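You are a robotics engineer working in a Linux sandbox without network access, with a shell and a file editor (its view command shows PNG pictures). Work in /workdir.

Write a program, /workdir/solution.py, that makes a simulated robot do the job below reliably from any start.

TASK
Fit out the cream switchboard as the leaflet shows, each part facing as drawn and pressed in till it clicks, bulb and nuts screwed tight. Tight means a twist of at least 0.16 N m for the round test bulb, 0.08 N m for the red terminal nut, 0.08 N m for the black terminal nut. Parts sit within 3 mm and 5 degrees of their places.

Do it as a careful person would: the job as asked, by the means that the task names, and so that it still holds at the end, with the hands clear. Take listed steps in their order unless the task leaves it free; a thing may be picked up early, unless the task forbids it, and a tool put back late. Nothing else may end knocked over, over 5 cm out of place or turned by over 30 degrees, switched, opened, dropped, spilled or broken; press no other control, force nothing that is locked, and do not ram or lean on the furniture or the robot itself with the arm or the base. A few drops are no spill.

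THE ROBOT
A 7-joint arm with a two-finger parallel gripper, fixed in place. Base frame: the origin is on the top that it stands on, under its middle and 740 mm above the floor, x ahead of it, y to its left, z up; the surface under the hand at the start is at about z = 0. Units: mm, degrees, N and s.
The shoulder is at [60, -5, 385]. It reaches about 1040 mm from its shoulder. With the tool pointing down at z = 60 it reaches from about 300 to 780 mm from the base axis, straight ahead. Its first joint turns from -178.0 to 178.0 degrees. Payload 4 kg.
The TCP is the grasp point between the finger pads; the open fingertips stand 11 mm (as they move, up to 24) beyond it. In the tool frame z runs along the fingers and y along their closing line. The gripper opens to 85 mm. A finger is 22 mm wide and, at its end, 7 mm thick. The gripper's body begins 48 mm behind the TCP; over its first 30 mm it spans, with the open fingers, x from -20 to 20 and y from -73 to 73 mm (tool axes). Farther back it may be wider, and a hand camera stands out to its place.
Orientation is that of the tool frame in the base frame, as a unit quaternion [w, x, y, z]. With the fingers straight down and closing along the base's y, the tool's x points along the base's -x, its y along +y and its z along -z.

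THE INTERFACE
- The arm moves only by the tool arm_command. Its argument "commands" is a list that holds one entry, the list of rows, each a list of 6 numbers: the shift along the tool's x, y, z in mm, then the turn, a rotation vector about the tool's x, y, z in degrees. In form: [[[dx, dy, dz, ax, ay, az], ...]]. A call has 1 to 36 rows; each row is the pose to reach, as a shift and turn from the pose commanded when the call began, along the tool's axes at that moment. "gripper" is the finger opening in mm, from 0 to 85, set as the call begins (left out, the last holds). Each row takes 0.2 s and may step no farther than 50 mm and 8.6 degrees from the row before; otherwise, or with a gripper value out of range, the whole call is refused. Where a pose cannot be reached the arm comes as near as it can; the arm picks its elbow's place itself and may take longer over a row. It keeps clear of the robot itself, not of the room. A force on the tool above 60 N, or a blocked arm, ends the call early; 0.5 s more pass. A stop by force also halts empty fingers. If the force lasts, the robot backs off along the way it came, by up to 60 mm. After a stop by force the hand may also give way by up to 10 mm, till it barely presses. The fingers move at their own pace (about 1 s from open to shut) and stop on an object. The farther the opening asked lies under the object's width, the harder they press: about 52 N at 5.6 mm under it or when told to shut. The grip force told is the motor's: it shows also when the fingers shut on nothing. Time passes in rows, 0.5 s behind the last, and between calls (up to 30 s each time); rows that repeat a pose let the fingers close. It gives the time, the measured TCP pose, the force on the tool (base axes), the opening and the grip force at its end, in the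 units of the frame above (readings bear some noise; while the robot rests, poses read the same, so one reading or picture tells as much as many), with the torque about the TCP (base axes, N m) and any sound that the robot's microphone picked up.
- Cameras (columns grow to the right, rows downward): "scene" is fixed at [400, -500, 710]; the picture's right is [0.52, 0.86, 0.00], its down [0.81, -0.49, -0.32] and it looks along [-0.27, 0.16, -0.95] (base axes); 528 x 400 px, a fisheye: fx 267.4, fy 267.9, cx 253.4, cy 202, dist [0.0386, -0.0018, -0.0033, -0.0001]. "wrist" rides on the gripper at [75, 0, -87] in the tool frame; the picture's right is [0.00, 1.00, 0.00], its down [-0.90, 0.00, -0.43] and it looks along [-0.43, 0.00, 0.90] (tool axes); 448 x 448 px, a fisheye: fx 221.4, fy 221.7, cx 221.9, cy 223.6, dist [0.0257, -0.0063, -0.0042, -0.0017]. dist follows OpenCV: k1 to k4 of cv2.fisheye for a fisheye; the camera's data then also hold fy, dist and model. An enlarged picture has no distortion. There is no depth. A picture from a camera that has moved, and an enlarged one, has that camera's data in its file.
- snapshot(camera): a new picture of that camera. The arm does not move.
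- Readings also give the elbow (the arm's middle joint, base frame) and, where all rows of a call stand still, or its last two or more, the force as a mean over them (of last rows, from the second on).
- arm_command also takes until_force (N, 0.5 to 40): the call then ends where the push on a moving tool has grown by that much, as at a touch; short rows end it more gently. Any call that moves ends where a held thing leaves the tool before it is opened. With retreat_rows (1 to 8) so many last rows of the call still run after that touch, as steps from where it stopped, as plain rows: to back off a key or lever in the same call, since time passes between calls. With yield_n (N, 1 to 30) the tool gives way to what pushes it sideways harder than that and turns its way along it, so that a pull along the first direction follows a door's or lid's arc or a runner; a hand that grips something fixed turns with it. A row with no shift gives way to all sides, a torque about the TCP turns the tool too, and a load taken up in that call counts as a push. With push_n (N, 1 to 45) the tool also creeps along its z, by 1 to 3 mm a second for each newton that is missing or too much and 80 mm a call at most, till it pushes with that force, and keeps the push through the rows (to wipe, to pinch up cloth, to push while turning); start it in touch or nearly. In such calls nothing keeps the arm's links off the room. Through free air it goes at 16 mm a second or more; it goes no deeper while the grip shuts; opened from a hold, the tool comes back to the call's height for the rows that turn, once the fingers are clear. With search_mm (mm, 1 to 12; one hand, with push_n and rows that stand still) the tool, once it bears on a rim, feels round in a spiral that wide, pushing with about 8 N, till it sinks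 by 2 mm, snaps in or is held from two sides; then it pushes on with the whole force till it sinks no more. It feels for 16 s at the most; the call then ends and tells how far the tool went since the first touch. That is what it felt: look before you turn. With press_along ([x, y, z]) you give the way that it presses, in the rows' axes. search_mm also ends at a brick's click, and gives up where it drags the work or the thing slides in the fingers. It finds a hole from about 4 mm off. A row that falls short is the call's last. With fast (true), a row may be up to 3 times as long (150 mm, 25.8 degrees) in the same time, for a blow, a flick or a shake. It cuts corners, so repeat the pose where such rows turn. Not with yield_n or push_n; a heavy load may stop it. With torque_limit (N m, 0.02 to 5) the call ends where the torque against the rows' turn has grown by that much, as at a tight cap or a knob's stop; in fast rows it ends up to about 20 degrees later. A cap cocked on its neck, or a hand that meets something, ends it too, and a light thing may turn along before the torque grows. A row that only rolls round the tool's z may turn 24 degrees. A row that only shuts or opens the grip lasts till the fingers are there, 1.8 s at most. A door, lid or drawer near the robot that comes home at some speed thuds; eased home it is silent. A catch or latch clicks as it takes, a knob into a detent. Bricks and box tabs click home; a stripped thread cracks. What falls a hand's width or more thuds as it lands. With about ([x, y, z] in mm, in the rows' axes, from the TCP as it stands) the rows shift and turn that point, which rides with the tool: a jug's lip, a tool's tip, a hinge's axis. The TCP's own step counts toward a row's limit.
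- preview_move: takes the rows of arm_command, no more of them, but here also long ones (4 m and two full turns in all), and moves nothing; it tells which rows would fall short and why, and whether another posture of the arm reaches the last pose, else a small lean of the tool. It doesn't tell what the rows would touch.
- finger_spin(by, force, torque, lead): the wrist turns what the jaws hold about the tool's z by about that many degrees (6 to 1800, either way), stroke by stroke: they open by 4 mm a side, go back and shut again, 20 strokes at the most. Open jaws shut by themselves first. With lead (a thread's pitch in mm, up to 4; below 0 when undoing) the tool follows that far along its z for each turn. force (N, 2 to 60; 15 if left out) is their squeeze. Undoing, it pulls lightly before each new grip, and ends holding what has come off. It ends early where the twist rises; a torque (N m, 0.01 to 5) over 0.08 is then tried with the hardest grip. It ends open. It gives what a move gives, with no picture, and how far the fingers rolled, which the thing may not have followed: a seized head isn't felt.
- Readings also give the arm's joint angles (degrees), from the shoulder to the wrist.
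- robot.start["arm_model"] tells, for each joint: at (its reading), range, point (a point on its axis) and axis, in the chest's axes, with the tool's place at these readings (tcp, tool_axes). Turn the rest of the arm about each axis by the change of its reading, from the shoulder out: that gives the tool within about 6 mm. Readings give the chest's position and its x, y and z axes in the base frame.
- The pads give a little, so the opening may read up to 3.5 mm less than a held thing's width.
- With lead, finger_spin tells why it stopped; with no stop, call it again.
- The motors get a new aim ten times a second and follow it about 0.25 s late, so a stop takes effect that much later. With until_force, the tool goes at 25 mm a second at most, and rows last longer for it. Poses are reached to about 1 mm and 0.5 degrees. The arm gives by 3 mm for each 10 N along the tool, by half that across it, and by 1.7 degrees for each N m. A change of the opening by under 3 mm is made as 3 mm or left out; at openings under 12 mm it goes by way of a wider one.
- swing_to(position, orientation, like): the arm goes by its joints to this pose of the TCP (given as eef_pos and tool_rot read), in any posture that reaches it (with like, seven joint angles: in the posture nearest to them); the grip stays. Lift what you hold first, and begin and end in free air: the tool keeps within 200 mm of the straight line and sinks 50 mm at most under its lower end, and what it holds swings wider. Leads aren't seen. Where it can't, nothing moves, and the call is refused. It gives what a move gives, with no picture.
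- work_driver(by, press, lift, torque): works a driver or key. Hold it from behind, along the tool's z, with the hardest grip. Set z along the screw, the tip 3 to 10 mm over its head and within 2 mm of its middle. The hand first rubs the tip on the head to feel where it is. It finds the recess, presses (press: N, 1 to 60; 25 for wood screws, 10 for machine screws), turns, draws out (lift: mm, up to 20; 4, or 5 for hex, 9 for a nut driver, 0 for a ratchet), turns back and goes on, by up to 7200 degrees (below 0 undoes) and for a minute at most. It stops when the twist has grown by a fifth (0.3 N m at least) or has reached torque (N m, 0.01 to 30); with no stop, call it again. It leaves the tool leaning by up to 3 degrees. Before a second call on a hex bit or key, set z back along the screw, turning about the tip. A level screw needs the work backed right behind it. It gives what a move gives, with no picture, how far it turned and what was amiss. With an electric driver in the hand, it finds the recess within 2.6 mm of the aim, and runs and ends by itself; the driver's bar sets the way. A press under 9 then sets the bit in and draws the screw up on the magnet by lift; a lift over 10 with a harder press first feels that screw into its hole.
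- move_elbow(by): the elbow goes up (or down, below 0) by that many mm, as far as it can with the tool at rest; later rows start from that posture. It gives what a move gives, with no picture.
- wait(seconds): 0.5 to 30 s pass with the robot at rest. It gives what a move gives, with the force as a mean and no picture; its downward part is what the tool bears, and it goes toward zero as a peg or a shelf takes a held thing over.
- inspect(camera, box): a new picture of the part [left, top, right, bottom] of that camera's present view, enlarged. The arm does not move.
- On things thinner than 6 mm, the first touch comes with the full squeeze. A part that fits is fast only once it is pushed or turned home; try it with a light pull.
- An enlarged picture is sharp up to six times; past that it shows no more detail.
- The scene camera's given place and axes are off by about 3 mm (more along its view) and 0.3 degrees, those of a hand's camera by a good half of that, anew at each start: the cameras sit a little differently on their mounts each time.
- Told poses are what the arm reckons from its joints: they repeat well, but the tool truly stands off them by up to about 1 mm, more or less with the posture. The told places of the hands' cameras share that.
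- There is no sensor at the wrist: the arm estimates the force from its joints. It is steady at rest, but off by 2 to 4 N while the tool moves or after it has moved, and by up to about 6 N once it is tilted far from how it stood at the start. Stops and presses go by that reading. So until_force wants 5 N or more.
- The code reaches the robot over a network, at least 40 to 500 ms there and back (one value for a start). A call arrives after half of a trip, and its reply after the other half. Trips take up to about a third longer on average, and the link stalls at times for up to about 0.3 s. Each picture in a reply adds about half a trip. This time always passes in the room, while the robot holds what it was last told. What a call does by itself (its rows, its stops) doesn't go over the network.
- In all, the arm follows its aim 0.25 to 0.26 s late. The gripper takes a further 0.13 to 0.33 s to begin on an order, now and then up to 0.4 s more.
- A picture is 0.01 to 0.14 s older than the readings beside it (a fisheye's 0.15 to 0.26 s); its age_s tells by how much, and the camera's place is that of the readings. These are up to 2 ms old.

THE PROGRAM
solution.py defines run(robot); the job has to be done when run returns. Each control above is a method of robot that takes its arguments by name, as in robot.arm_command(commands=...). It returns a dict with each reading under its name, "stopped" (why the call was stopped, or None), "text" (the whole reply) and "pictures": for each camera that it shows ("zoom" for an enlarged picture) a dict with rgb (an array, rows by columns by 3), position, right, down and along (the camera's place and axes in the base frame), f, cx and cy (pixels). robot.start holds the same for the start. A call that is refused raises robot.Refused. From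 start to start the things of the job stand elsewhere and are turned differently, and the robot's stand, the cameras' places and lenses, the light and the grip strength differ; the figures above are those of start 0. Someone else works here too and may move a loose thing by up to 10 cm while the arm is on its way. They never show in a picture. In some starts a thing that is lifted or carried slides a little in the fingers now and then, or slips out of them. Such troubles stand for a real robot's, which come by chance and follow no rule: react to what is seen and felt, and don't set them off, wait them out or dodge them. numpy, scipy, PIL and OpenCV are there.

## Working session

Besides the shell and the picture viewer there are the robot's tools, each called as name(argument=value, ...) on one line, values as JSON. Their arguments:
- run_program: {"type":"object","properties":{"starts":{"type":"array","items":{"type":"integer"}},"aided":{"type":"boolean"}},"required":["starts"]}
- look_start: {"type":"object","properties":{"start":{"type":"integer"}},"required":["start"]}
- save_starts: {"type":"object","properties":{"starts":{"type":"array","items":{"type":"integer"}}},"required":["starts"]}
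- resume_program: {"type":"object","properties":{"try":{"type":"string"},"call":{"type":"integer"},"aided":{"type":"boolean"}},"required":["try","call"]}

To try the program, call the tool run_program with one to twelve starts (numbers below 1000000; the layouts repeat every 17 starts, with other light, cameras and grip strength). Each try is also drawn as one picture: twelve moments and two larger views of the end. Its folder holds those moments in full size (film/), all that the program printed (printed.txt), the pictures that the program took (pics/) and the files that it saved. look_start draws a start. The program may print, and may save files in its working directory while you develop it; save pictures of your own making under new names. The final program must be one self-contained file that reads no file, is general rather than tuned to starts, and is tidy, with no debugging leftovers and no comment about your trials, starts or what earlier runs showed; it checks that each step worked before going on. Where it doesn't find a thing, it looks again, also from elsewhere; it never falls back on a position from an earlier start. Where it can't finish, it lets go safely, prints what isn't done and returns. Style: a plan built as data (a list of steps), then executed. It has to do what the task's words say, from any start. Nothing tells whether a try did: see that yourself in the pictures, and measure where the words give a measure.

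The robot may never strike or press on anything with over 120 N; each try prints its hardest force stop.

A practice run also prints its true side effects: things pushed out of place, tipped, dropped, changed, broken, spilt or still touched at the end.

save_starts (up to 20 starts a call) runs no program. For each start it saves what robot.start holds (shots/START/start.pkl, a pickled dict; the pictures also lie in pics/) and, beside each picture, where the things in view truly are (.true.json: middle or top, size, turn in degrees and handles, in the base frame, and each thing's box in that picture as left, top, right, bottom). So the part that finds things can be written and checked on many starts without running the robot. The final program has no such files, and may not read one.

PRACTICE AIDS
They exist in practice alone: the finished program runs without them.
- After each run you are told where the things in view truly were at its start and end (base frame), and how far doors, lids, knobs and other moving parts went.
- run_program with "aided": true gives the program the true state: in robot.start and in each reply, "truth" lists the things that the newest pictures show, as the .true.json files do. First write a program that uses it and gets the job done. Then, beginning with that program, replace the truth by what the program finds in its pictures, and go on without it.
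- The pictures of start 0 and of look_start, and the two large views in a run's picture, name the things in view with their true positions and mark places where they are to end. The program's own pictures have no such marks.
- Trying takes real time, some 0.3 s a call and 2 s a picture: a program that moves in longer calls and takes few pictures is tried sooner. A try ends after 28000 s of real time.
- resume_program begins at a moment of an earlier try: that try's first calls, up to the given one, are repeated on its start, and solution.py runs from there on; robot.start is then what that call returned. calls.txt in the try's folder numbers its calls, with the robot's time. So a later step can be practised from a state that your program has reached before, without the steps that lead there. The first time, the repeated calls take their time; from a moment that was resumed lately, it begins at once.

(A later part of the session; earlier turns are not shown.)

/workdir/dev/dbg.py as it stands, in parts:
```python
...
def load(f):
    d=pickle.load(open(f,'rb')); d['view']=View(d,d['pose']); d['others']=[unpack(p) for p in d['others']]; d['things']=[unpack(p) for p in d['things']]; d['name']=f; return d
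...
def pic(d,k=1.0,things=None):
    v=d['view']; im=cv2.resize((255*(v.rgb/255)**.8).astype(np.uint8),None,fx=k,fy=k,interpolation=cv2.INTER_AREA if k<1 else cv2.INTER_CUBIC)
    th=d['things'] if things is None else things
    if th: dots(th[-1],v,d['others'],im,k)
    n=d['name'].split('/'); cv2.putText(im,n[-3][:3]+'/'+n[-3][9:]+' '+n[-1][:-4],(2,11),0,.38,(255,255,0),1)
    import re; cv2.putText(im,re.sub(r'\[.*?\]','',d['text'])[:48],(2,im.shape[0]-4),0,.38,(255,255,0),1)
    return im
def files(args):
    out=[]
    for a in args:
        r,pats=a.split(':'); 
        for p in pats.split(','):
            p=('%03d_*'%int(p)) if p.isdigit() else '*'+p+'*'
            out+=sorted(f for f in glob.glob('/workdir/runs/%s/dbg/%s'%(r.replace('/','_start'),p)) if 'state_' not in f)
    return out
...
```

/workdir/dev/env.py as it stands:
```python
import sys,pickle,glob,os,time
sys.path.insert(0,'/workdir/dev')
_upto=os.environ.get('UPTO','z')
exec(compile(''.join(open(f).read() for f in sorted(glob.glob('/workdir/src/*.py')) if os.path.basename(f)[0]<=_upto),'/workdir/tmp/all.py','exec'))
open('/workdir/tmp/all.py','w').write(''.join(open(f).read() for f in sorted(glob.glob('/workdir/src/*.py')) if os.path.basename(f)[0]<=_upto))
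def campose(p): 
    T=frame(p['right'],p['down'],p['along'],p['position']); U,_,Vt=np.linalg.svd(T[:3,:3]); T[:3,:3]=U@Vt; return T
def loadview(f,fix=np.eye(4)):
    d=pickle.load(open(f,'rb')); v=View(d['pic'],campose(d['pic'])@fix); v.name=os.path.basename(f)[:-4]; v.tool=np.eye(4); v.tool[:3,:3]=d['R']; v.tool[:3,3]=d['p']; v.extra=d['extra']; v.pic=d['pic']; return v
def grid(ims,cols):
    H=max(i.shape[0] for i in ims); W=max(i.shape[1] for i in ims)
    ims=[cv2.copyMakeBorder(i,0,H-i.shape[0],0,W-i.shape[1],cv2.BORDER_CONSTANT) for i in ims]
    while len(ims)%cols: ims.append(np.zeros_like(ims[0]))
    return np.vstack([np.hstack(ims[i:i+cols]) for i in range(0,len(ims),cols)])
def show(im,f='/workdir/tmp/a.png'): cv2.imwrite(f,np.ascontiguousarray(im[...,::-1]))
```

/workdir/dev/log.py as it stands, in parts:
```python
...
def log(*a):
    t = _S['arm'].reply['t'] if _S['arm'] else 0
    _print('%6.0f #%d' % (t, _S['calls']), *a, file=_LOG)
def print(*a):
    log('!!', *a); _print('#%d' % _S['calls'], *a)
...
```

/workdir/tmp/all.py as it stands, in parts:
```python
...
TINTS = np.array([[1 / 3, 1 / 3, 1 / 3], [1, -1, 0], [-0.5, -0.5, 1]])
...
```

run_program(starts=[23,9,10,11,12,13,14,15,16], aided=true)

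```text
start 23: the program ran to its end; ended at 235 s after 160 calls; force stops 0; side effects: none; picture: runs/032_start23/film.png
truly, at the start (base frame, mm): red terminal middle [443.0, 588.0, 10.0], turned 85.0 degrees; black terminal middle [429.0, 182.0, 10.0], turned 24.0 degrees; bulb holder middle [506.0, 505.0, 22.0], turned 20.0 degrees; white socket middle [437.0, -13.0, 15.0], turned 166.0 degrees; black socket middle [186.0, -222.0, 15.0], turned -21.0 degrees; fan regulator middle [312.0, -207.0, 19.0], turned 61.0 degrees; main switch middle [420.0, 289.0, 16.0], turned 152.0 degrees; fuse base middle [117.0, 434.0, 14.0], turned -107.0 degrees; pilot lamp middle [181.0, 508.0, 12.0], turned -27.0 degrees; piano switch middle [185.0, -25.0, 12.0], turned -14.0 degrees; piano switch middle [314.0, 62.0, 12.0], turned -68.0 degrees; piano switch middle [548.0, -72.0, 12.0], turned 104.0 degrees; piano switch middle [424.0, -100.0, 12.0], turned 163.0 degrees; fuse carrier middle [51.0, 524.0, 10.0], turned -81.0 degrees; regulator knob middle [261.0, -9.0, 9.0], turned -41.0 degrees; red terminal nut middle [349.0, -15.0, 10.0], turned -124.0 degrees
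truly, at the end (base frame, mm): red terminal middle [443.0, 588.0, 10.0], turned 85.0 degrees; black terminal middle [429.0, 182.0, 10.0], turned 24.0 degrees; bulb holder middle [506.0, 505.0, 22.0], turned 20.0 degrees; white socket middle [437.0, -13.0, 15.0], turned 166.0 degrees; black socket middle [186.0, -222.0, 15.0], turned -21.0 degrees; fan regulator middle [312.0, -207.0, 19.0], turned 61.0 degrees; main switch middle [420.0, 289.0, 16.0], turned 152.0 degrees; fuse base middle [117.0, 434.0, 14.0], turned -107.0 degrees; pilot lamp middle [181.0, 508.0, 12.0], turned -27.0 degrees; piano switch middle [185.0, -25.0, 12.0], turned -14.0 degrees; piano switch middle [314.0, 62.0, 12.0], turned -68.0 degrees; piano switch middle [548.0, -72.0, 12.0], turned 104.0 degrees; piano switch middle [424.0, -100.0, 12.0], turned 163.0 degrees; fuse carrier middle [51.0, 524.0, 10.0], turned -81.0 degrees; regulator knob middle [261.0, -9.0, 9.0], turned -41.0 degrees; red terminal nut middle [349.0, -15.0, 10.0], turned -124.0 degrees
#160 census: missing ['black socket', 'regulator knob', 'piano switch', 'piano switch', 'piano switch', 'pilot lamp', 'white socket', 'fuse base', 'main switch', 'black nut', 'fuse carrier', 'fan regulator', 'red nut', 'red terminal', 'black terminal'] extra []

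start 9: the program ran to its end; ended at 197 s after 140 calls; force stops 0; side effects: none; picture: runs/032_start9/film.png
truly, at the start (base frame, mm): red terminal middle [438.0, 83.0, 10.0], turned -110.0 degrees; black terminal middle [275.0, 159.0, 10.0], turned -148.0 degrees; bulb holder middle [696.0, -100.0, 22.0], turned -155.0 degrees; white socket middle [327.0, -307.0, 15.0], turned -179.0 degrees; black socket middle [180.0, -317.0, 15.0], turned 97.0 degrees; fan regulator middle [110.0, -433.0, 19.0], turned 179.0 degrees; main switch middle [474.0, 335.0, 16.0], turned 108.0 degrees; fuse base middle [473.0, -91.0, 14.0], turned -123.0 degrees; pilot lamp middle [345.0, 230.0, 12.0], turned -161.0 degrees; piano switch middle [69.0, -150.0, 16.0], turned -145.0 degrees; piano switch middle [61.0, -234.0, 12.0], turned -175.0 degrees; piano switch middle [-88.0, -300.0, 12.0], turned 155.0 degrees; piano switch middle [49.0, -365.0, 12.0], turned 56.0 degrees; fuse carrier middle [449.0, -181.0, 10.0], turned 170.0 degrees; regulator knob middle [335.0, -502.0, 9.0], turned 10.0 degrees; red terminal nut middle [426.0, -250.0, 10.0], turned 94.0 degrees
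truly, at the end (base frame, mm): red terminal middle [438.0, 83.0, 10.0], turned -110.0 degrees; black terminal middle [275.0, 159.0, 10.0], turned -148.0 degrees; bulb holder middle [696.0, -100.0, 22.0], turned -155.0 degrees; white socket middle [327.0, -307.0, 15.0], turned -179.0 degrees; black socket middle [180.0, -317.0, 15.0], turned 97.0 degrees; fan regulator middle [110.0, -433.0, 19.0], turned 179.0 degrees; main switch middle [474.0, 335.0, 16.0], turned 108.0 degrees; fuse base middle [473.0, -91.0, 14.0], turned -123.0 degrees; pilot lamp middle [345.0, 230.0, 12.0], turned -161.0 degrees; piano switch middle [69.0, -150.0, 16.0], turned -145.0 degrees; piano switch middle [61.0, -234.0, 12.0], turned -175.0 degrees; piano switch middle [-88.0, -300.0, 12.0], turned 155.0 degrees; piano switch middle [49.0, -365.0, 12.0], turned 56.0 degrees; fuse carrier middle [449.0, -181.0, 10.0], turned 170.0 degrees; regulator knob middle [335.0, -502.0, 9.0], turned 10.0 degrees; red terminal nut middle [426.0, -250.0, 10.0], turned 94.0 degrees

start 10: the program ran to its end; ended at 200 s after 138 calls; force stops 0; side effects: none; picture: runs/032_start10/film.png
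truly, at the start (base frame, mm): red terminal middle [163.0, 497.0, 10.0], turned 176.0 degrees; black terminal middle [211.0, 560.0, 10.0], turned 13.0 degrees; bulb holder middle [198.0, 392.0, 22.0], turned 169.0 degrees; white socket middle [431.0, 71.0, 15.0], turned 107.0 degrees; black socket middle [323.0, -161.0, 15.0], turned 83.0 degrees; fan regulator middle [210.0, -117.0, 19.0], turned 46.0 degrees; main switch middle [257.0, 635.0, 16.0], turned -58.0 degrees; fuse base middle [489.0, 468.0, 14.0], turned 150.0 degrees; pilot lamp middle [451.0, 592.0, 12.0], turned 16.0 degrees; piano switch middle [378.0, -67.0, 12.0], turned -115.0 degrees; piano switch middle [233.0, -287.0, 12.0], turned -12.0 degrees; piano switch middle [332.0, -309.0, 12.0], turned -122.0 degrees; piano switch middle [462.0, -207.0, 12.0], turned 135.0 degrees; fuse carrier middle [102.0, 343.0, 10.0], turned 107.0 degrees; regulator knob middle [430.0, 225.0, 9.0], turned -37.0 degrees; red terminal nut middle [441.0, -62.0, 10.0], turned 143.0 degrees
truly, at the end (base frame, mm): red terminal middle [163.0, 497.0, 10.0], turned 176.0 degrees; black terminal middle [211.0, 560.0, 10.0], turned 13.0 degrees; bulb holder middle [198.0, 392.0, 22.0], turned 169.0 degrees; white socket middle [431.0, 71.0, 15.0], turned 107.0 degrees; black socket middle [323.0, -161.0, 15.0], turned 83.0 degrees; fan regulator middle [210.0, -117.0, 19.0], turned 46.0 degrees; main switch middle [257.0, 635.0, 16.0], turned -58.0 degrees; fuse base middle [489.0, 468.0, 14.0], turned 150.0 degrees; pilot lamp middle [451.0, 592.0, 12.0], turned 16.0 degrees; piano switch middle [378.0, -67.0, 12.0], turned -115.0 degrees; piano switch middle [233.0, -287.0, 12.0], turned -12.0 degrees; piano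 switch middle [332.0, -309.0, 12.0], turned -122.0 degrees; piano switch middle [462.0, -207.0, 12.0], turned 135.0 degrees; fuse carrier middle [102.0, 343.0, 10.0], turned 107.0 degrees; regulator knob middle [430.0, 225.0, 9.0], turned -37.0 degrees; red terminal nut middle [441.0, -62.0, 10.0], turned 143.0 degrees

start 11: the program ran to its end; ended at 223 s after 153 calls; force stops 0; side effects: none; picture: runs/032_start11/film.png
truly, at the start (base frame, mm): red terminal middle [306.0, -245.0, 10.0], turned 51.0 degrees; black terminal middle [338.0, 64.0, 10.0], turned 74.0 degrees; bulb holder middle [406.0, -24.0, 22.0], turned 126.0 degrees; white socket middle [-76.0, -490.0, 15.0], turned 88.0 degrees; black socket middle [72.0, -449.0, 15.0], turned -11.0 degrees; fan regulator middle [-126.0, -332.0, 19.0], turned 115.0 degrees; main switch middle [163.0, 87.0, 16.0], turned -120.0 degrees; fuse base middle [330.0, 151.0, 14.0], turned -49.0 degrees; pilot lamp middle [688.0, 96.0, 12.0], turned -65.0 degrees; piano switch middle [-31.0, -295.0, 12.0], turned 123.0 degrees; piano switch middle [182.0, -398.0, 12.0], turned 160.0 degrees; piano switch middle [-14.0, -425.0, 12.0], turned -26.0 degrees; piano switch middle [42.0, -333.0, 12.0], turned -33.0 degrees; fuse carrier middle [465.0, 47.0, 10.0], turned -102.0 degrees; regulator knob middle [143.0, -592.0, 9.0], turned 49.0 degrees; red terminal nut middle [300.0, -305.0, 10.0], turned 68.0 degrees
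truly, at the end (base frame, mm): red terminal middle [306.0, -245.0, 10.0], turned 51.0 degrees; black terminal middle [338.0, 64.0, 10.0], turned 74.0 degrees; bulb holder middle [406.0, -24.0, 22.0], turned 126.0 degrees; white socket middle [-76.0, -490.0, 15.0], turned 88.0 degrees; black socket middle [72.0, -449.0, 15.0], turned -11.0 degrees; fan regulator middle [-126.0, -332.0, 19.0], turned 115.0 degrees; main switch middle [163.0, 87.0, 16.0], turned -120.0 degrees; fuse base middle [330.0, 151.0, 14.0], turned -49.0 degrees; pilot lamp middle [688.0, 96.0, 12.0], turned -65.0 degrees; piano switch middle [-31.0, -295.0, 12.0], turned 123.0 degrees; piano switch middle [182.0, -398.0, 12.0], turned 160.0 degrees; piano switch middle [-14.0, -425.0, 12.0], turned -26.0 degrees; piano switch middle [42.0, -333.0, 12.0], turned -33.0 degrees; fuse carrier middle [465.0, 47.0, 10.0], turned -102.0 degrees; regulator knob middle [143.0, -592.0, 9.0], turned 49.0 degrees; red terminal nut middle [300.0, -305.0, 10.0], turned 68.0 degrees
#153 census: missing [] extra ['white socket']

start 12: the program ran to its end; ended at 255 s after 139 calls; force stops 0; side effects: none; picture: runs/032_start12/film.png
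truly, at the start (base frame, mm): red terminal middle [662.0, 206.0, 10.0], turned 13.0 degrees; black terminal middle [587.0, 168.0, 10.0], turned 122.0 degrees; white socket middle [216.0, -297.0, 15.0], turned 152.0 degrees; black socket middle [46.0, -332.0, 15.0], turned -55.0 degrees; fan regulator middle [-15.0, -203.0, 19.0], turned -130.0 degrees; main switch middle [340.0, 292.0, 16.0], turned -61.0 degrees; fuse base middle [601.0, 260.0, 14.0], turned -32.0 degrees; pilot lamp middle [507.0, 237.0, 12.0], turned -14.0 degrees; piano switch middle [154.0, -527.0, 12.0], turned -107.0 degrees; piano switch middle [267.0, -370.0, 12.0], turned -135.0 degrees; piano switch middle [-27.0, -428.0, 12.0], turned 116.0 degrees; piano switch middle [73.0, -234.0, 12.0], turned 92.0 degrees; fuse carrier middle [500.0, 79.0, 10.0], turned -49.0 degrees; regulator knob middle [204.0, -394.0, 9.0], turned 90.0 degrees; red terminal nut middle [151.0, -342.0, 10.0], turned 74.0 degrees; black terminal nut middle [125.0, -392.0, 10.0], turned -166.0 degrees
truly, at the end (base frame, mm): red terminal middle [662.0, 206.0, 10.0], turned 13.0 degrees; black terminal middle [587.0, 168.0, 10.0], turned 122.0 degrees; bulb holder middle [709.0, -87.0, 22.0], turned 65.0 degrees; white socket middle [216.0, -297.0, 15.0], turned 152.0 degrees; black socket middle [46.0, -332.0, 15.0], turned -55.0 degrees; fan regulator middle [-15.0, -203.0, 19.0], turned -130.0 degrees; main switch middle [340.0, 292.0, 16.0], turned -61.0 degrees; fuse base middle [601.0, 260.0, 14.0], turned -32.0 degrees; pilot lamp middle [507.0, 237.0, 12.0], turned -14.0 degrees; piano switch middle [154.0, -527.0, 12.0], turned -107.0 degrees; piano switch middle [267.0, -370.0, 12.0], turned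 -135.0 degrees; piano switch middle [-27.0, -428.0, 12.0], turned 116.0 degrees; piano switch middle [73.0, -234.0, 12.0], turned 92.0 degrees; fuse carrier middle [500.0, 79.0, 10.0], turned -49.0 degrees; regulator knob middle [204.0, -394.0, 9.0], turned 90.0 degrees; red terminal nut middle [151.0, -342.0, 10.0], turned 74.0 degrees

start 13: the program ran to its end; ended at 245 s after 133 calls; force stops 0; side effects: none; picture: runs/032_start13/film.png
truly, at the start (base frame, mm): red terminal middle [89.0, 249.0, 10.0], turned 81.0 degrees; black terminal middle [164.0, 570.0, 10.0], turned -80.0 degrees; bulb holder middle [227.0, 497.0, 22.0], turned 130.0 degrees; white socket middle [489.0, -108.0, 15.0], turned -161.0 degrees; black socket middle [414.0, 194.0, 15.0], turned 171.0 degrees; fan regulator middle [159.0, -289.0, 19.0], turned 14.0 degrees; main switch middle [207.0, 652.0, 16.0], turned 40.0 degrees; fuse base middle [142.0, 456.0, 14.0], turned -113.0 degrees; pilot lamp middle [500.0, 608.0, 12.0], turned 41.0 degrees; piano switch middle [211.0, -6.0, 16.0], turned -108.0 degrees; piano switch middle [347.0, -25.0, 12.0], turned 131.0 degrees; piano switch middle [404.0, -180.0, 12.0], turned -19.0 degrees; piano switch middle [270.0, -245.0, 12.0], turned -174.0 degrees; fuse carrier middle [312.0, 479.0, 10.0], turned 89.0 degrees; regulator knob middle [177.0, -211.0, 9.0], turned -110.0 degrees; red terminal nut middle [448.0, 38.0, 10.0], turned -135.0 degrees
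truly, at the end (base frame, mm): red terminal middle [89.0, 249.0, 10.0], turned 81.0 degrees; black terminal middle [164.0, 570.0, 10.0], turned -80.0 degrees; bulb holder middle [227.0, 497.0, 22.0], turned 130.0 degrees; white socket middle [489.0, -108.0, 15.0], turned -161.0 degrees; black socket middle [414.0, 194.0, 15.0], turned 171.0 degrees; fan regulator middle [159.0, -289.0, 19.0], turned 14.0 degrees; main switch middle [207.0, 652.0, 16.0], turned 40.0 degrees; fuse base middle [142.0, 456.0, 14.0], turned -113.0 degrees; pilot lamp middle [500.0, 608.0, 12.0], turned 41.0 degrees; piano switch middle [211.0, -6.0, 16.0], turned -108.0 degrees; piano switch middle [347.0, -25.0, 12.0], turned 131.0 degrees; piano switch middle [404.0, -180.0, 12.0], turned -19.0 degrees; piano switch middle [270.0, -245.0, 12.0], turned -174.0 degrees; fuse carrier middle [312.0, 479.0, 10.0], turned 89.0 degrees; regulator knob middle [177.0, -211.0, 9.0], turned -110.0 degrees; red terminal nut middle [448.0, 38.0, 10.0], turned -135.0 degrees

start 14: the program ran to its end; ended at 217 s after 142 calls; force stops 0; side effects: none; picture: runs/032_start14/film.png
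truly, at the start (base frame, mm): red terminal middle [409.0, 249.0, 10.0], turned -39.0 degrees; black terminal middle [165.0, 474.0, 10.0], turned -97.0 degrees; bulb holder middle [130.0, 279.0, 22.0], turned 174.0 degrees; white socket middle [426.0, 103.0, 15.0], turned 4.0 degrees; black socket middle [498.0, -261.0, 15.0], turned -98.0 degrees; fan regulator middle [390.0, -183.0, 19.0], turned -78.0 degrees; main switch middle [300.0, 461.0, 16.0], turned -178.0 degrees; fuse base middle [213.0, 368.0, 14.0], turned -60.0 degrees; pilot lamp middle [-6.0, 380.0, 12.0], turned 96.0 degrees; piano switch middle [236.0, -122.0, 16.0], turned -121.0 degrees; piano switch middle [408.0, 6.0, 12.0], turned 101.0 degrees; piano switch middle [201.0, -231.0, 12.0], turned 121.0 degrees; piano switch middle [273.0, -354.0, 12.0], turned 118.0 degrees; fuse carrier middle [524.0, 493.0, 10.0], turned -12.0 degrees; regulator knob middle [329.0, -257.0, 9.0], turned -86.0 degrees; red terminal nut middle [267.0, -197.0, 10.0], turned 29.0 degrees
truly, at the end (base frame, mm): red terminal middle [409.0, 249.0, 10.0], turned -39.0 degrees; black terminal middle [165.0, 474.0, 10.0], turned -97.0 degrees; bulb holder middle [130.0, 279.0, 22.0], turned 174.0 degrees; white socket middle [426.0, 103.0, 15.0], turned 4.0 degrees; main switch middle [300.0, 461.0, 16.0], turned -178.0 degrees; fuse base middle [213.0, 368.0, 14.0], turned -60.0 degrees; pilot lamp middle [-6.0, 380.0, 12.0], turned 96.0 degrees; piano switch middle [236.0, -122.0, 16.0], turned -121.0 degrees; piano switch middle [408.0, 6.0, 12.0], turned 101.0 degrees; piano switch middle [201.0, -231.0, 12.0], turned 121.0 degrees; piano switch middle [273.0, -354.0, 12.0], turned 118.0 degrees; fuse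 carrier middle [524.0, 493.0, 10.0], turned -12.0 degrees; regulator knob middle [329.0, -257.0, 9.0], turned -86.0 degrees; round test bulb middle [242.0, 537.0, 19.0], turned -121.0 degrees; green night lamp middle [300.0, 319.0, 20.0], turned 61.0 degrees

start 15: the program ran to its end; ended at 236 s after 137 calls; force stops 0; side effects: none; picture: runs/032_start15/film.png
truly, at the start (base frame, mm): red terminal middle [84.0, 526.0, 10.0], turned 132.0 degrees; black terminal middle [514.0, 487.0, 10.0], turned 73.0 degrees; white socket middle [419.0, -224.0, 15.0], turned 6.0 degrees; black socket middle [437.0, 63.0, 15.0], turned 104.0 degrees; fan regulator middle [336.0, -294.0, 19.0], turned -50.0 degrees; main switch middle [497.0, 367.0, 16.0], turned -132.0 degrees; fuse base middle [166.0, 589.0, 14.0], turned 139.0 degrees; pilot lamp middle [287.0, 401.0, 12.0], turned -29.0 degrees; piano switch middle [72.0, -247.0, 12.0], turned 14.0 degrees; piano switch middle [337.0, -114.0, 12.0], turned 25.0 degrees; piano switch middle [248.0, -420.0, 12.0], turned -55.0 degrees; piano switch middle [156.0, -265.0, 12.0], turned 128.0 degrees; fuse carrier middle [441.0, 204.0, 10.0], turned -129.0 degrees; regulator knob middle [266.0, -134.0, 9.0], turned -147.0 degrees; red terminal nut middle [401.0, -283.0, 10.0], turned -82.0 degrees; black terminal nut middle [447.0, -41.0, 10.0], turned -26.0 degrees
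truly, at the end (base frame, mm): red terminal middle [84.0, 526.0, 10.0], turned 132.0 degrees; black terminal middle [514.0, 487.0, 10.0], turned 73.0 degrees; bulb holder middle [2.0, 286.0, 22.0], turned -104.0 degrees; white socket middle [419.0, -224.0, 15.0], turned 6.0 degrees; black socket middle [437.0, 63.0, 15.0], turned 104.0 degrees; fan regulator middle [336.0, -294.0, 19.0], turned -50.0 degrees; main switch middle [497.0, 367.0, 16.0], turned -132.0 degrees; fuse base middle [166.0, 589.0, 14.0], turned 139.0 degrees; pilot lamp middle [287.0, 401.0, 12.0], turned -29.0 degrees; piano switch middle [72.0, -247.0, 12.0], turned 14.0 degrees; piano switch middle [337.0, -114.0, 12.0], turned 25.0 degrees; piano switch middle [248.0, -420.0, 12.0], turned -55.0 degrees; piano switch middle [156.0, -265.0, 12.0], turned 128.0 degrees; fuse carrier middle [441.0, 204.0, 10.0], turned -129.0 degrees; regulator knob middle [266.0, -134.0, 9.0], turned -147.0 degrees; red terminal nut middle [401.0, -283.0, 10.0], turned -82.0 degrees

start 16: the program ran to its end; ended at 240 s after 136 calls; force stops 0; side effects: none; picture: runs/032_start16/film.png
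truly, at the start (base frame, mm): red terminal middle [411.0, 275.0, 10.0], turned 15.0 degrees; black terminal middle [301.0, 417.0, 10.0], turned -105.0 degrees; bulb holder middle [571.0, 474.0, 22.0], turned 159.0 degrees; white socket middle [438.0, 133.0, 15.0], turned 73.0 degrees; black socket middle [317.0, -134.0, 15.0], turned -179.0 degrees; fan regulator middle [444.0, -223.0, 19.0], turned -50.0 degrees; main switch middle [89.0, 254.0, 16.0], turned 136.0 degrees; fuse base middle [190.0, 380.0, 14.0], turned -13.0 degrees; pilot lamp middle [197.0, 608.0, 12.0], turned -91.0 degrees; piano switch middle [370.0, -304.0, 12.0], turned -71.0 degrees; piano switch middle [376.0, -62.0, 12.0], turned -40.0 degrees; piano switch middle [182.0, -53.0, 12.0], turned -177.0 degrees; piano switch middle [228.0, -231.0, 12.0], turned 30.0 degrees; fuse carrier middle [102.0, 486.0, 10.0], turned -65.0 degrees; regulator knob middle [439.0, -154.0, 9.0], turned -1.0 degrees; red terminal nut middle [407.0, 35.0, 10.0], turned 46.0 degrees
truly, at the end (base frame, mm): red terminal middle [411.0, 275.0, 10.0], turned 15.0 degrees; black terminal middle [301.0, 417.0, 10.0], turned -105.0 degrees; bulb holder middle [571.0, 474.0, 22.0], turned 159.0 degrees; white socket middle [438.0, 133.0, 15.0], turned 73.0 degrees; black socket middle [317.0, -134.0, 15.0], turned -179.0 degrees; fan regulator middle [444.0, -223.0, 19.0], turned -50.0 degrees; main switch middle [89.0, 254.0, 16.0], turned 136.0 degrees; fuse base middle [190.0, 380.0, 14.0], turned -13.0 degrees; pilot lamp middle [197.0, 608.0, 12.0], turned -91.0 degrees; piano switch middle [370.0, -304.0, 12.0], turned -71.0 degrees; piano switch middle [376.0, -62.0, 12.0], turned -40.0 degrees;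 piano switch middle [182.0, -53.0, 12.0], turned -177.0 degrees; piano switch middle [228.0, -231.0, 12.0], turned 30.0 degrees; fuse carrier middle [102.0, 486.0, 10.0], turned -65.0 degrees; regulator knob middle [439.0, -154.0, 9.0], turned -1.0 degrees; red terminal nut middle [407.0, 35.0, 10.0], turned 46.0 degrees
```

```bash
cd /workdir; grep -E "located|calibrated|NOLOOK|REFUSED|explored|end;" runs/032_start*/log.txt | sed -e 's/runs.032_//; s/log.txt: *//' | grep -v "explored" | grep -E "23|NOLOOK|REFUSED|end;|located rack" | cut -c1-170; grep "_rec" runs/032_start23/log.txt | cut -c1-130 | head -12; grep "_rec white" runs/032_start11/log.txt
```

```text
start10/82 #52 located rack [383.7 464.2  -0.1] -90.0 merit 1.70
start10/193 #138 end; cpu 73
start11/81 #52 located rack [529.1 -11.5   0. ] -135.0 merit 1.71
start11/217 #153 end; cpu 104
start12/102 #54 located rack [600.2  57.1   0. ] -135.0 merit 1.76
start12/244 #139 end; cpu 68
start13/82 #42 calibrated [269.43 199.23  -0.01] -89.94 [0.05 1.06 0.25] [0.15 0.08 0.01]
start13/93 #48 located rack [384.3 514.   -0. ] -89.9 merit 1.69
start13/235 #133 end; cpu 69
start14/78 #46 calibrated [270.27 100.04   0.23] -90.07 [ 0.13 -1.94  3.35] [ 0.03 -0.06 -0.03]
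start14/87 #53 located rack [384.7 414.7   0.3] -90.1 merit 1.61
start14/210 #142 end; cpu 77
start15/91 #50 located rack [384.2 414.4   0. ] -90.3 merit 1.63
start15/226 #137 end; cpu 74
start16/99 #53 located rack [384.8 465.   -0. ] -90.1 merit 1.64
start16/230 #136 end; cpu 67
start23/24 #19 located switchboard [267.3 249.5  -0. ] -90.1 merit 0.97
start23/30 #24 located leaflet [514.7 234.8  -0. ] -89.3 merit 0.92
start23/85 #58 calibrated [269.38 249.99   0.02] -90.07 [ 0.07  0.5  -1.37] [-0.15  0.11  0.04]
start23/99 #66 located rack [383.9 564.9   0. ] 89.9 merit 1.24
start23/232 #160 end; cpu 91
start9/82 #53 located rack [583.9  53.1  -0. ] -130.4 merit 1.72
start9/190 #140 end; cpu 71
   113 #79 dbg/013_rec white socket r1 [140.4 113.7  15.3] p0.85 e0.10 s0.94 x1.00 BAD
   113 #80 dbg/014_rec white socket r1 [141.1 114.5  15.3] p0.84 e0.09 s0.94 x1.00 BAD
   125 #89 dbg/019_rec main switch r1 [ 612.5 -254.    15.7] p0.67 e0.49 s1.00 x0.55 BAD
   125 #90 dbg/020_rec piano switch r2 [547.8 -72.3  11.5] p0.90 e0.93 s1.00 x0.07 ok
   125 #91 dbg/021_rec white socket r2 [ 605.8 -244.9   25. ] p0.64 e0.44 s1.00 x0.49 BAD
   125 #92 dbg/022_rec black nut r0 [ 479.7 -220.5    9.8] p-0.89 e0.21 s1.00 x0.00 BAD
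   125 #93 dbg/023_rec bulb holder r0 [231.   52.7  21.8] p0.52 e0.16 s0.98 x1.00 BAD
   143 #103 dbg/028_rec white socket r1 [455.3  36.4  15.3] p0.84 e0.24 s0.99 x1.00 BAD
   143 #104 dbg/029_rec test bulb r2 [398.8 326.   19.9] p0.68 e0.24 s1.00 x1.00 BAD
   143 #105 dbg/030_rec fuse carrier r2 [318.6  61.6  10. ] p0.64 e0.50 s0.95 x1.00 BAD
   143 #106 dbg/031_rec bulb holder r1 [443.6 463.5  21.8] p0.78 e0.20 s1.00 x1.00 BAD
   143 #107 dbg/032_rec fan regulator r1 [464.4 269.3  18.5] p0.81 e0.14 s1.00 x1.00 BAD
    94 #65 dbg/013_rec white socket r0 [ -72.4 -491.8   15.3] p0.88 e0.95 s1.00 x0.01 ok
    94 #67 dbg/015_rec white socket r0 [  81.  -204.1   15.3] p0.55 e0.50 s0.72 x0.29 BAD
   117 #81 dbg/025_rec white socket r0 [ -72.3 -488.9   15.3] p0.87 e0.97 s1.00 x0.00 ok
   117 #83 dbg/027_rec white socket r4 [ 118.4 -741.2   25. ] p0.62 e0.41 s1.00 x0.44 BAD
   117 #89 dbg/033_rec white socket r0 [ 182.2 -303.1   15.3] p0.54 e0.47 s0.69 x0.53 BAD
   146 #102 dbg/041_rec white socket r0 [ 173.3 -298.    15.3] p0.62 e0.46 s0.73 x0.54 BAD
   146 #103 dbg/042_rec white socket r0 [ 173.2 -297.9   15.3] p0.62 e0.47 s0.73 x0.54 BAD
   176 #120 dbg/055_rec white socket r0 [  73.5 -202.9   15.3] p0.56 e0.51 s0.73 x0.27 ok
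   176 #121 dbg/056_rec white socket r0 [ 120.7 -250.1   15.3] p0.49 e0.46 s0.67 x0.61 BAD
```

```bash
cd /workdir/dev && export OMP_NUM_THREADS=1 OPENBLAS_NUM_THREADS=1; python3 dbg.py 4 0.7 032/23:13,19,20,24,28,29 032/11:55,41; python3 - <<'E'
from dbg import *
for f in files(['032/23:20,29,24'])+files(['032/11:13'])+files(['032/10:16']):
    d=load(f); c=np.log(d['view'].rgb+6)@TINTS.T; print(f[-30:],np.median(c.reshape(-1,3),0).round(3),np.median(d['view'].rgb.reshape(-1,3),0))
E
```

```text
ns/032_start23/dbg/020_rec.pkl [ 4.618 -0.048  0.006] [93. 98. 96.]
ns/032_start23/dbg/029_rec.pkl [ 4.394  0.017 -0.094] [77. 77. 72.]
s/032_start23/dbg/024_tile.pkl [ 4.514  0.097 -0.179] [86. 87. 81.]
ns/032_start11/dbg/013_rec.pkl [ 4.427 -0.138  0.133] [68. 80. 87.]
ns/032_start10/dbg/016_rec.pkl [ 4.527 -0.134  0.115] [77. 89. 94.]
```

View /workdir/tmp/a.png

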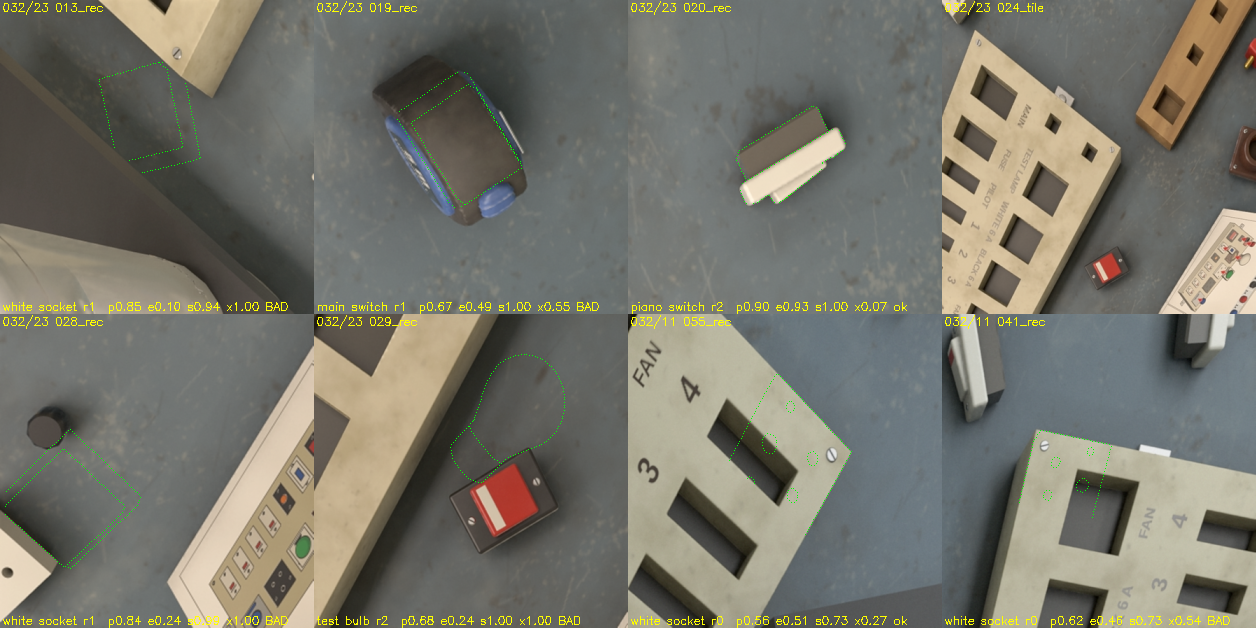

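```bash
cd /workdir && grep -hE "located sw|calibrated" runs/032_start*/log.txt runs/030_start*/log.txt | cut -c1-120; sed -n 1,14p runs/032_start11/log.txt | cut -c1-150; cd dev; export OMP_NUM_THREADS=1 OPENBLAS_NUM_THREADS=1; ls ../runs/032_start11/pics | head -8; python3 - <<'E'
from dbg import *
fs=sorted(glob.glob('/workdir/runs/032_start11/pics/*.png'))[:4]+sorted(glob.glob('/workdir/runs/032_start11/pics/*.jpg'))[:4]
ims=[cv2.resize(cv2.imread(f)[...,::-1],(336,336)) for f in fs][:4]
ims+=[pic(load(f),.75) for f in files(['032/11:1,3,5,7'])]
show(grid(ims,4))
E
```

```text
     8 #7 located switchboard [270.  150.9  -0. ] -89.9 merit 1.46
    72 #45 calibrated [269.13 149.36  -0.05] -89.99 [-0.95  0.53 -0.16] [-0.06 -0.07  0.03]
     8 #7 located switchboard [ 256.1 -120.9   -0. ] -135.1 merit 0.58
    74 #46 calibrated [ 256.9  -122.57    0.02] -135.03 [ 1.32 -0.   -0.13] [ 0.14 -0.02 -0.02]
    11 #8 located switchboard [297.4 -82.7  -0. ] -135.0 merit 1.45
    91 #47 calibrated [296.21 -84.64   0.04] -135.08 [0.81 0.22 0.92] [0.16 0.05 0.01]
     7 #6 located switchboard [268.7 198.6  -0. ] -90.0 merit 1.32
    82 #42 calibrated [269.43 199.23  -0.01] -89.94 [0.05 1.06 0.25] [0.15 0.08 0.01]
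    11 #8 located switchboard [269.3 100.8   0. ] -90.0 merit 1.11
    78 #46 calibrated [270.27 100.04   0.23] -90.07 [ 0.13 -1.94  3.35] [ 0.03 -0.06 -0.03]
     8 #6 located switchboard [270.4 100.1  -0. ] -90.3 merit 1.36
    81 #43 calibrated [269.59  99.6    0.02] -90.3 [-0.96  0.8  -0.13] [0.04 0.05 0.01]
    11 #8 located switchboard [271.1 151.8   0. ] -90.1 merit 1.34
    86 #46 calibrated [270.19 150.25  -0.03] -90.14 [0.15 1.02 0.99] [ 0.02 -0.03 -0.02]
    24 #19 located switchboard [267.3 249.5  -0. ] -90.1 merit 0.97
    85 #58 calibrated [269.38 249.99   0.02] -90.07 [ 0.07  0.5  -1.37] [-0.15  0.11  0.04]
     7 #6 located switchboard [300.4 -83.2  -0. ] -135.0 merit 1.38
    74 #46 calibrated [297.41 -84.47  -0.03] -134.88 [ 1.35 -0.31 -0.51] [-0.    0.15 -0.01]
     7 #6 located switchboard [270.2 199.4  -0. ] -90.1 merit 1.36
    68 #36 calibrated [269.84 200.68  -0.03] -90.1 [ 1.02  0.23 -0.11] [ 0.14 -0.07 -0.09]
     7 #6 located switchboard [270.  149.2  -0. ] -90.1 merit 1.37
    63 #36 calibrated [270.85 150.32   0.14] -90.03 [ 0.8   0.01 -0.56] [ 0.1   0.03 -0.02]
     9 #6 located switchboard [270.8 209.9  -0. ] -90.1 merit 0.64
    79 #36 calibrated [270.25 211.99  -0.02] -90.13 [ 1.16 -0.14 -0.8 ] [-0.07 -0.12 -0.04]
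     8 #6 located switchboard [269.5 149.7   0. ] -90.2 merit 1.37
    67 #36 calibrated [269.5  149.53   0.12] -90.14 [ 0.24 -0.01  0.51] [ 0.02 -0.02 -0.06]
     8 #6 located switchboard [296.4 -85.3   0. ] -135.2 merit 1.35
    79 #39 calibrated [298.06 -83.33  -0.1 ] -135.24 [-0.35  1.54  0.55] [-0.18 -0.08 -0.02]
     6 #5 located switchboard [300.5 -83.   -0. ] -135.0 merit 1.38
    65 #36 calibrated [297.3  -84.48  -0.01] -134.88 [ 1.36 -0.06 -0.43] [0.03 0.16 0.  ]
     7 #4   travel to [336. 128. 466.] [  20.    2.  -10.   94.    5.   88. -108.]
     8 #7 located switchboard [ 256.1 -120.9   -0. ] -135.1 merit 0.58
    14 #10   travel to [ 434. -205.  467.] [ -24.   16.    2.   77.    4.   87. -102.]
    15 #13 located leaflet [ 339.3 -379.7    0. ] -132.3 merit 1.15
    23 #15   travel to [220. -58. 469.] [ -7. -22.   1. 112.   7.  88.  -9.]
    24 #17 dbg/001_board 
    29 #20   travel to [ 243. -112.  262.] [-31.   6.   1. 132.  -0.  49.   0.]
    30 #22 dbg/002_board 
    32 #23   travel to [ 236. -108.  162.] [-30.  26.   1. 136.  -1.  31.   1.]
    33 #25 dbg/003_board 
    40 #27   travel to [ 225. -181.  136.] [-54.  29.  -2. 140. -10.  16. 120.]
    42 #29 dbg/004_board 
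    44 #30   travel to [ 226. -181.  247.] [-53.   9.  -0. 132.  -6.  42. 116.]
    45 #32 dbg/005_board 
000_scene.json
000_scene.png
000_wrist.json
000_wrist.png
007_zoom.json
007_zoom.png
008_zoom.json
008_zoom.png
```

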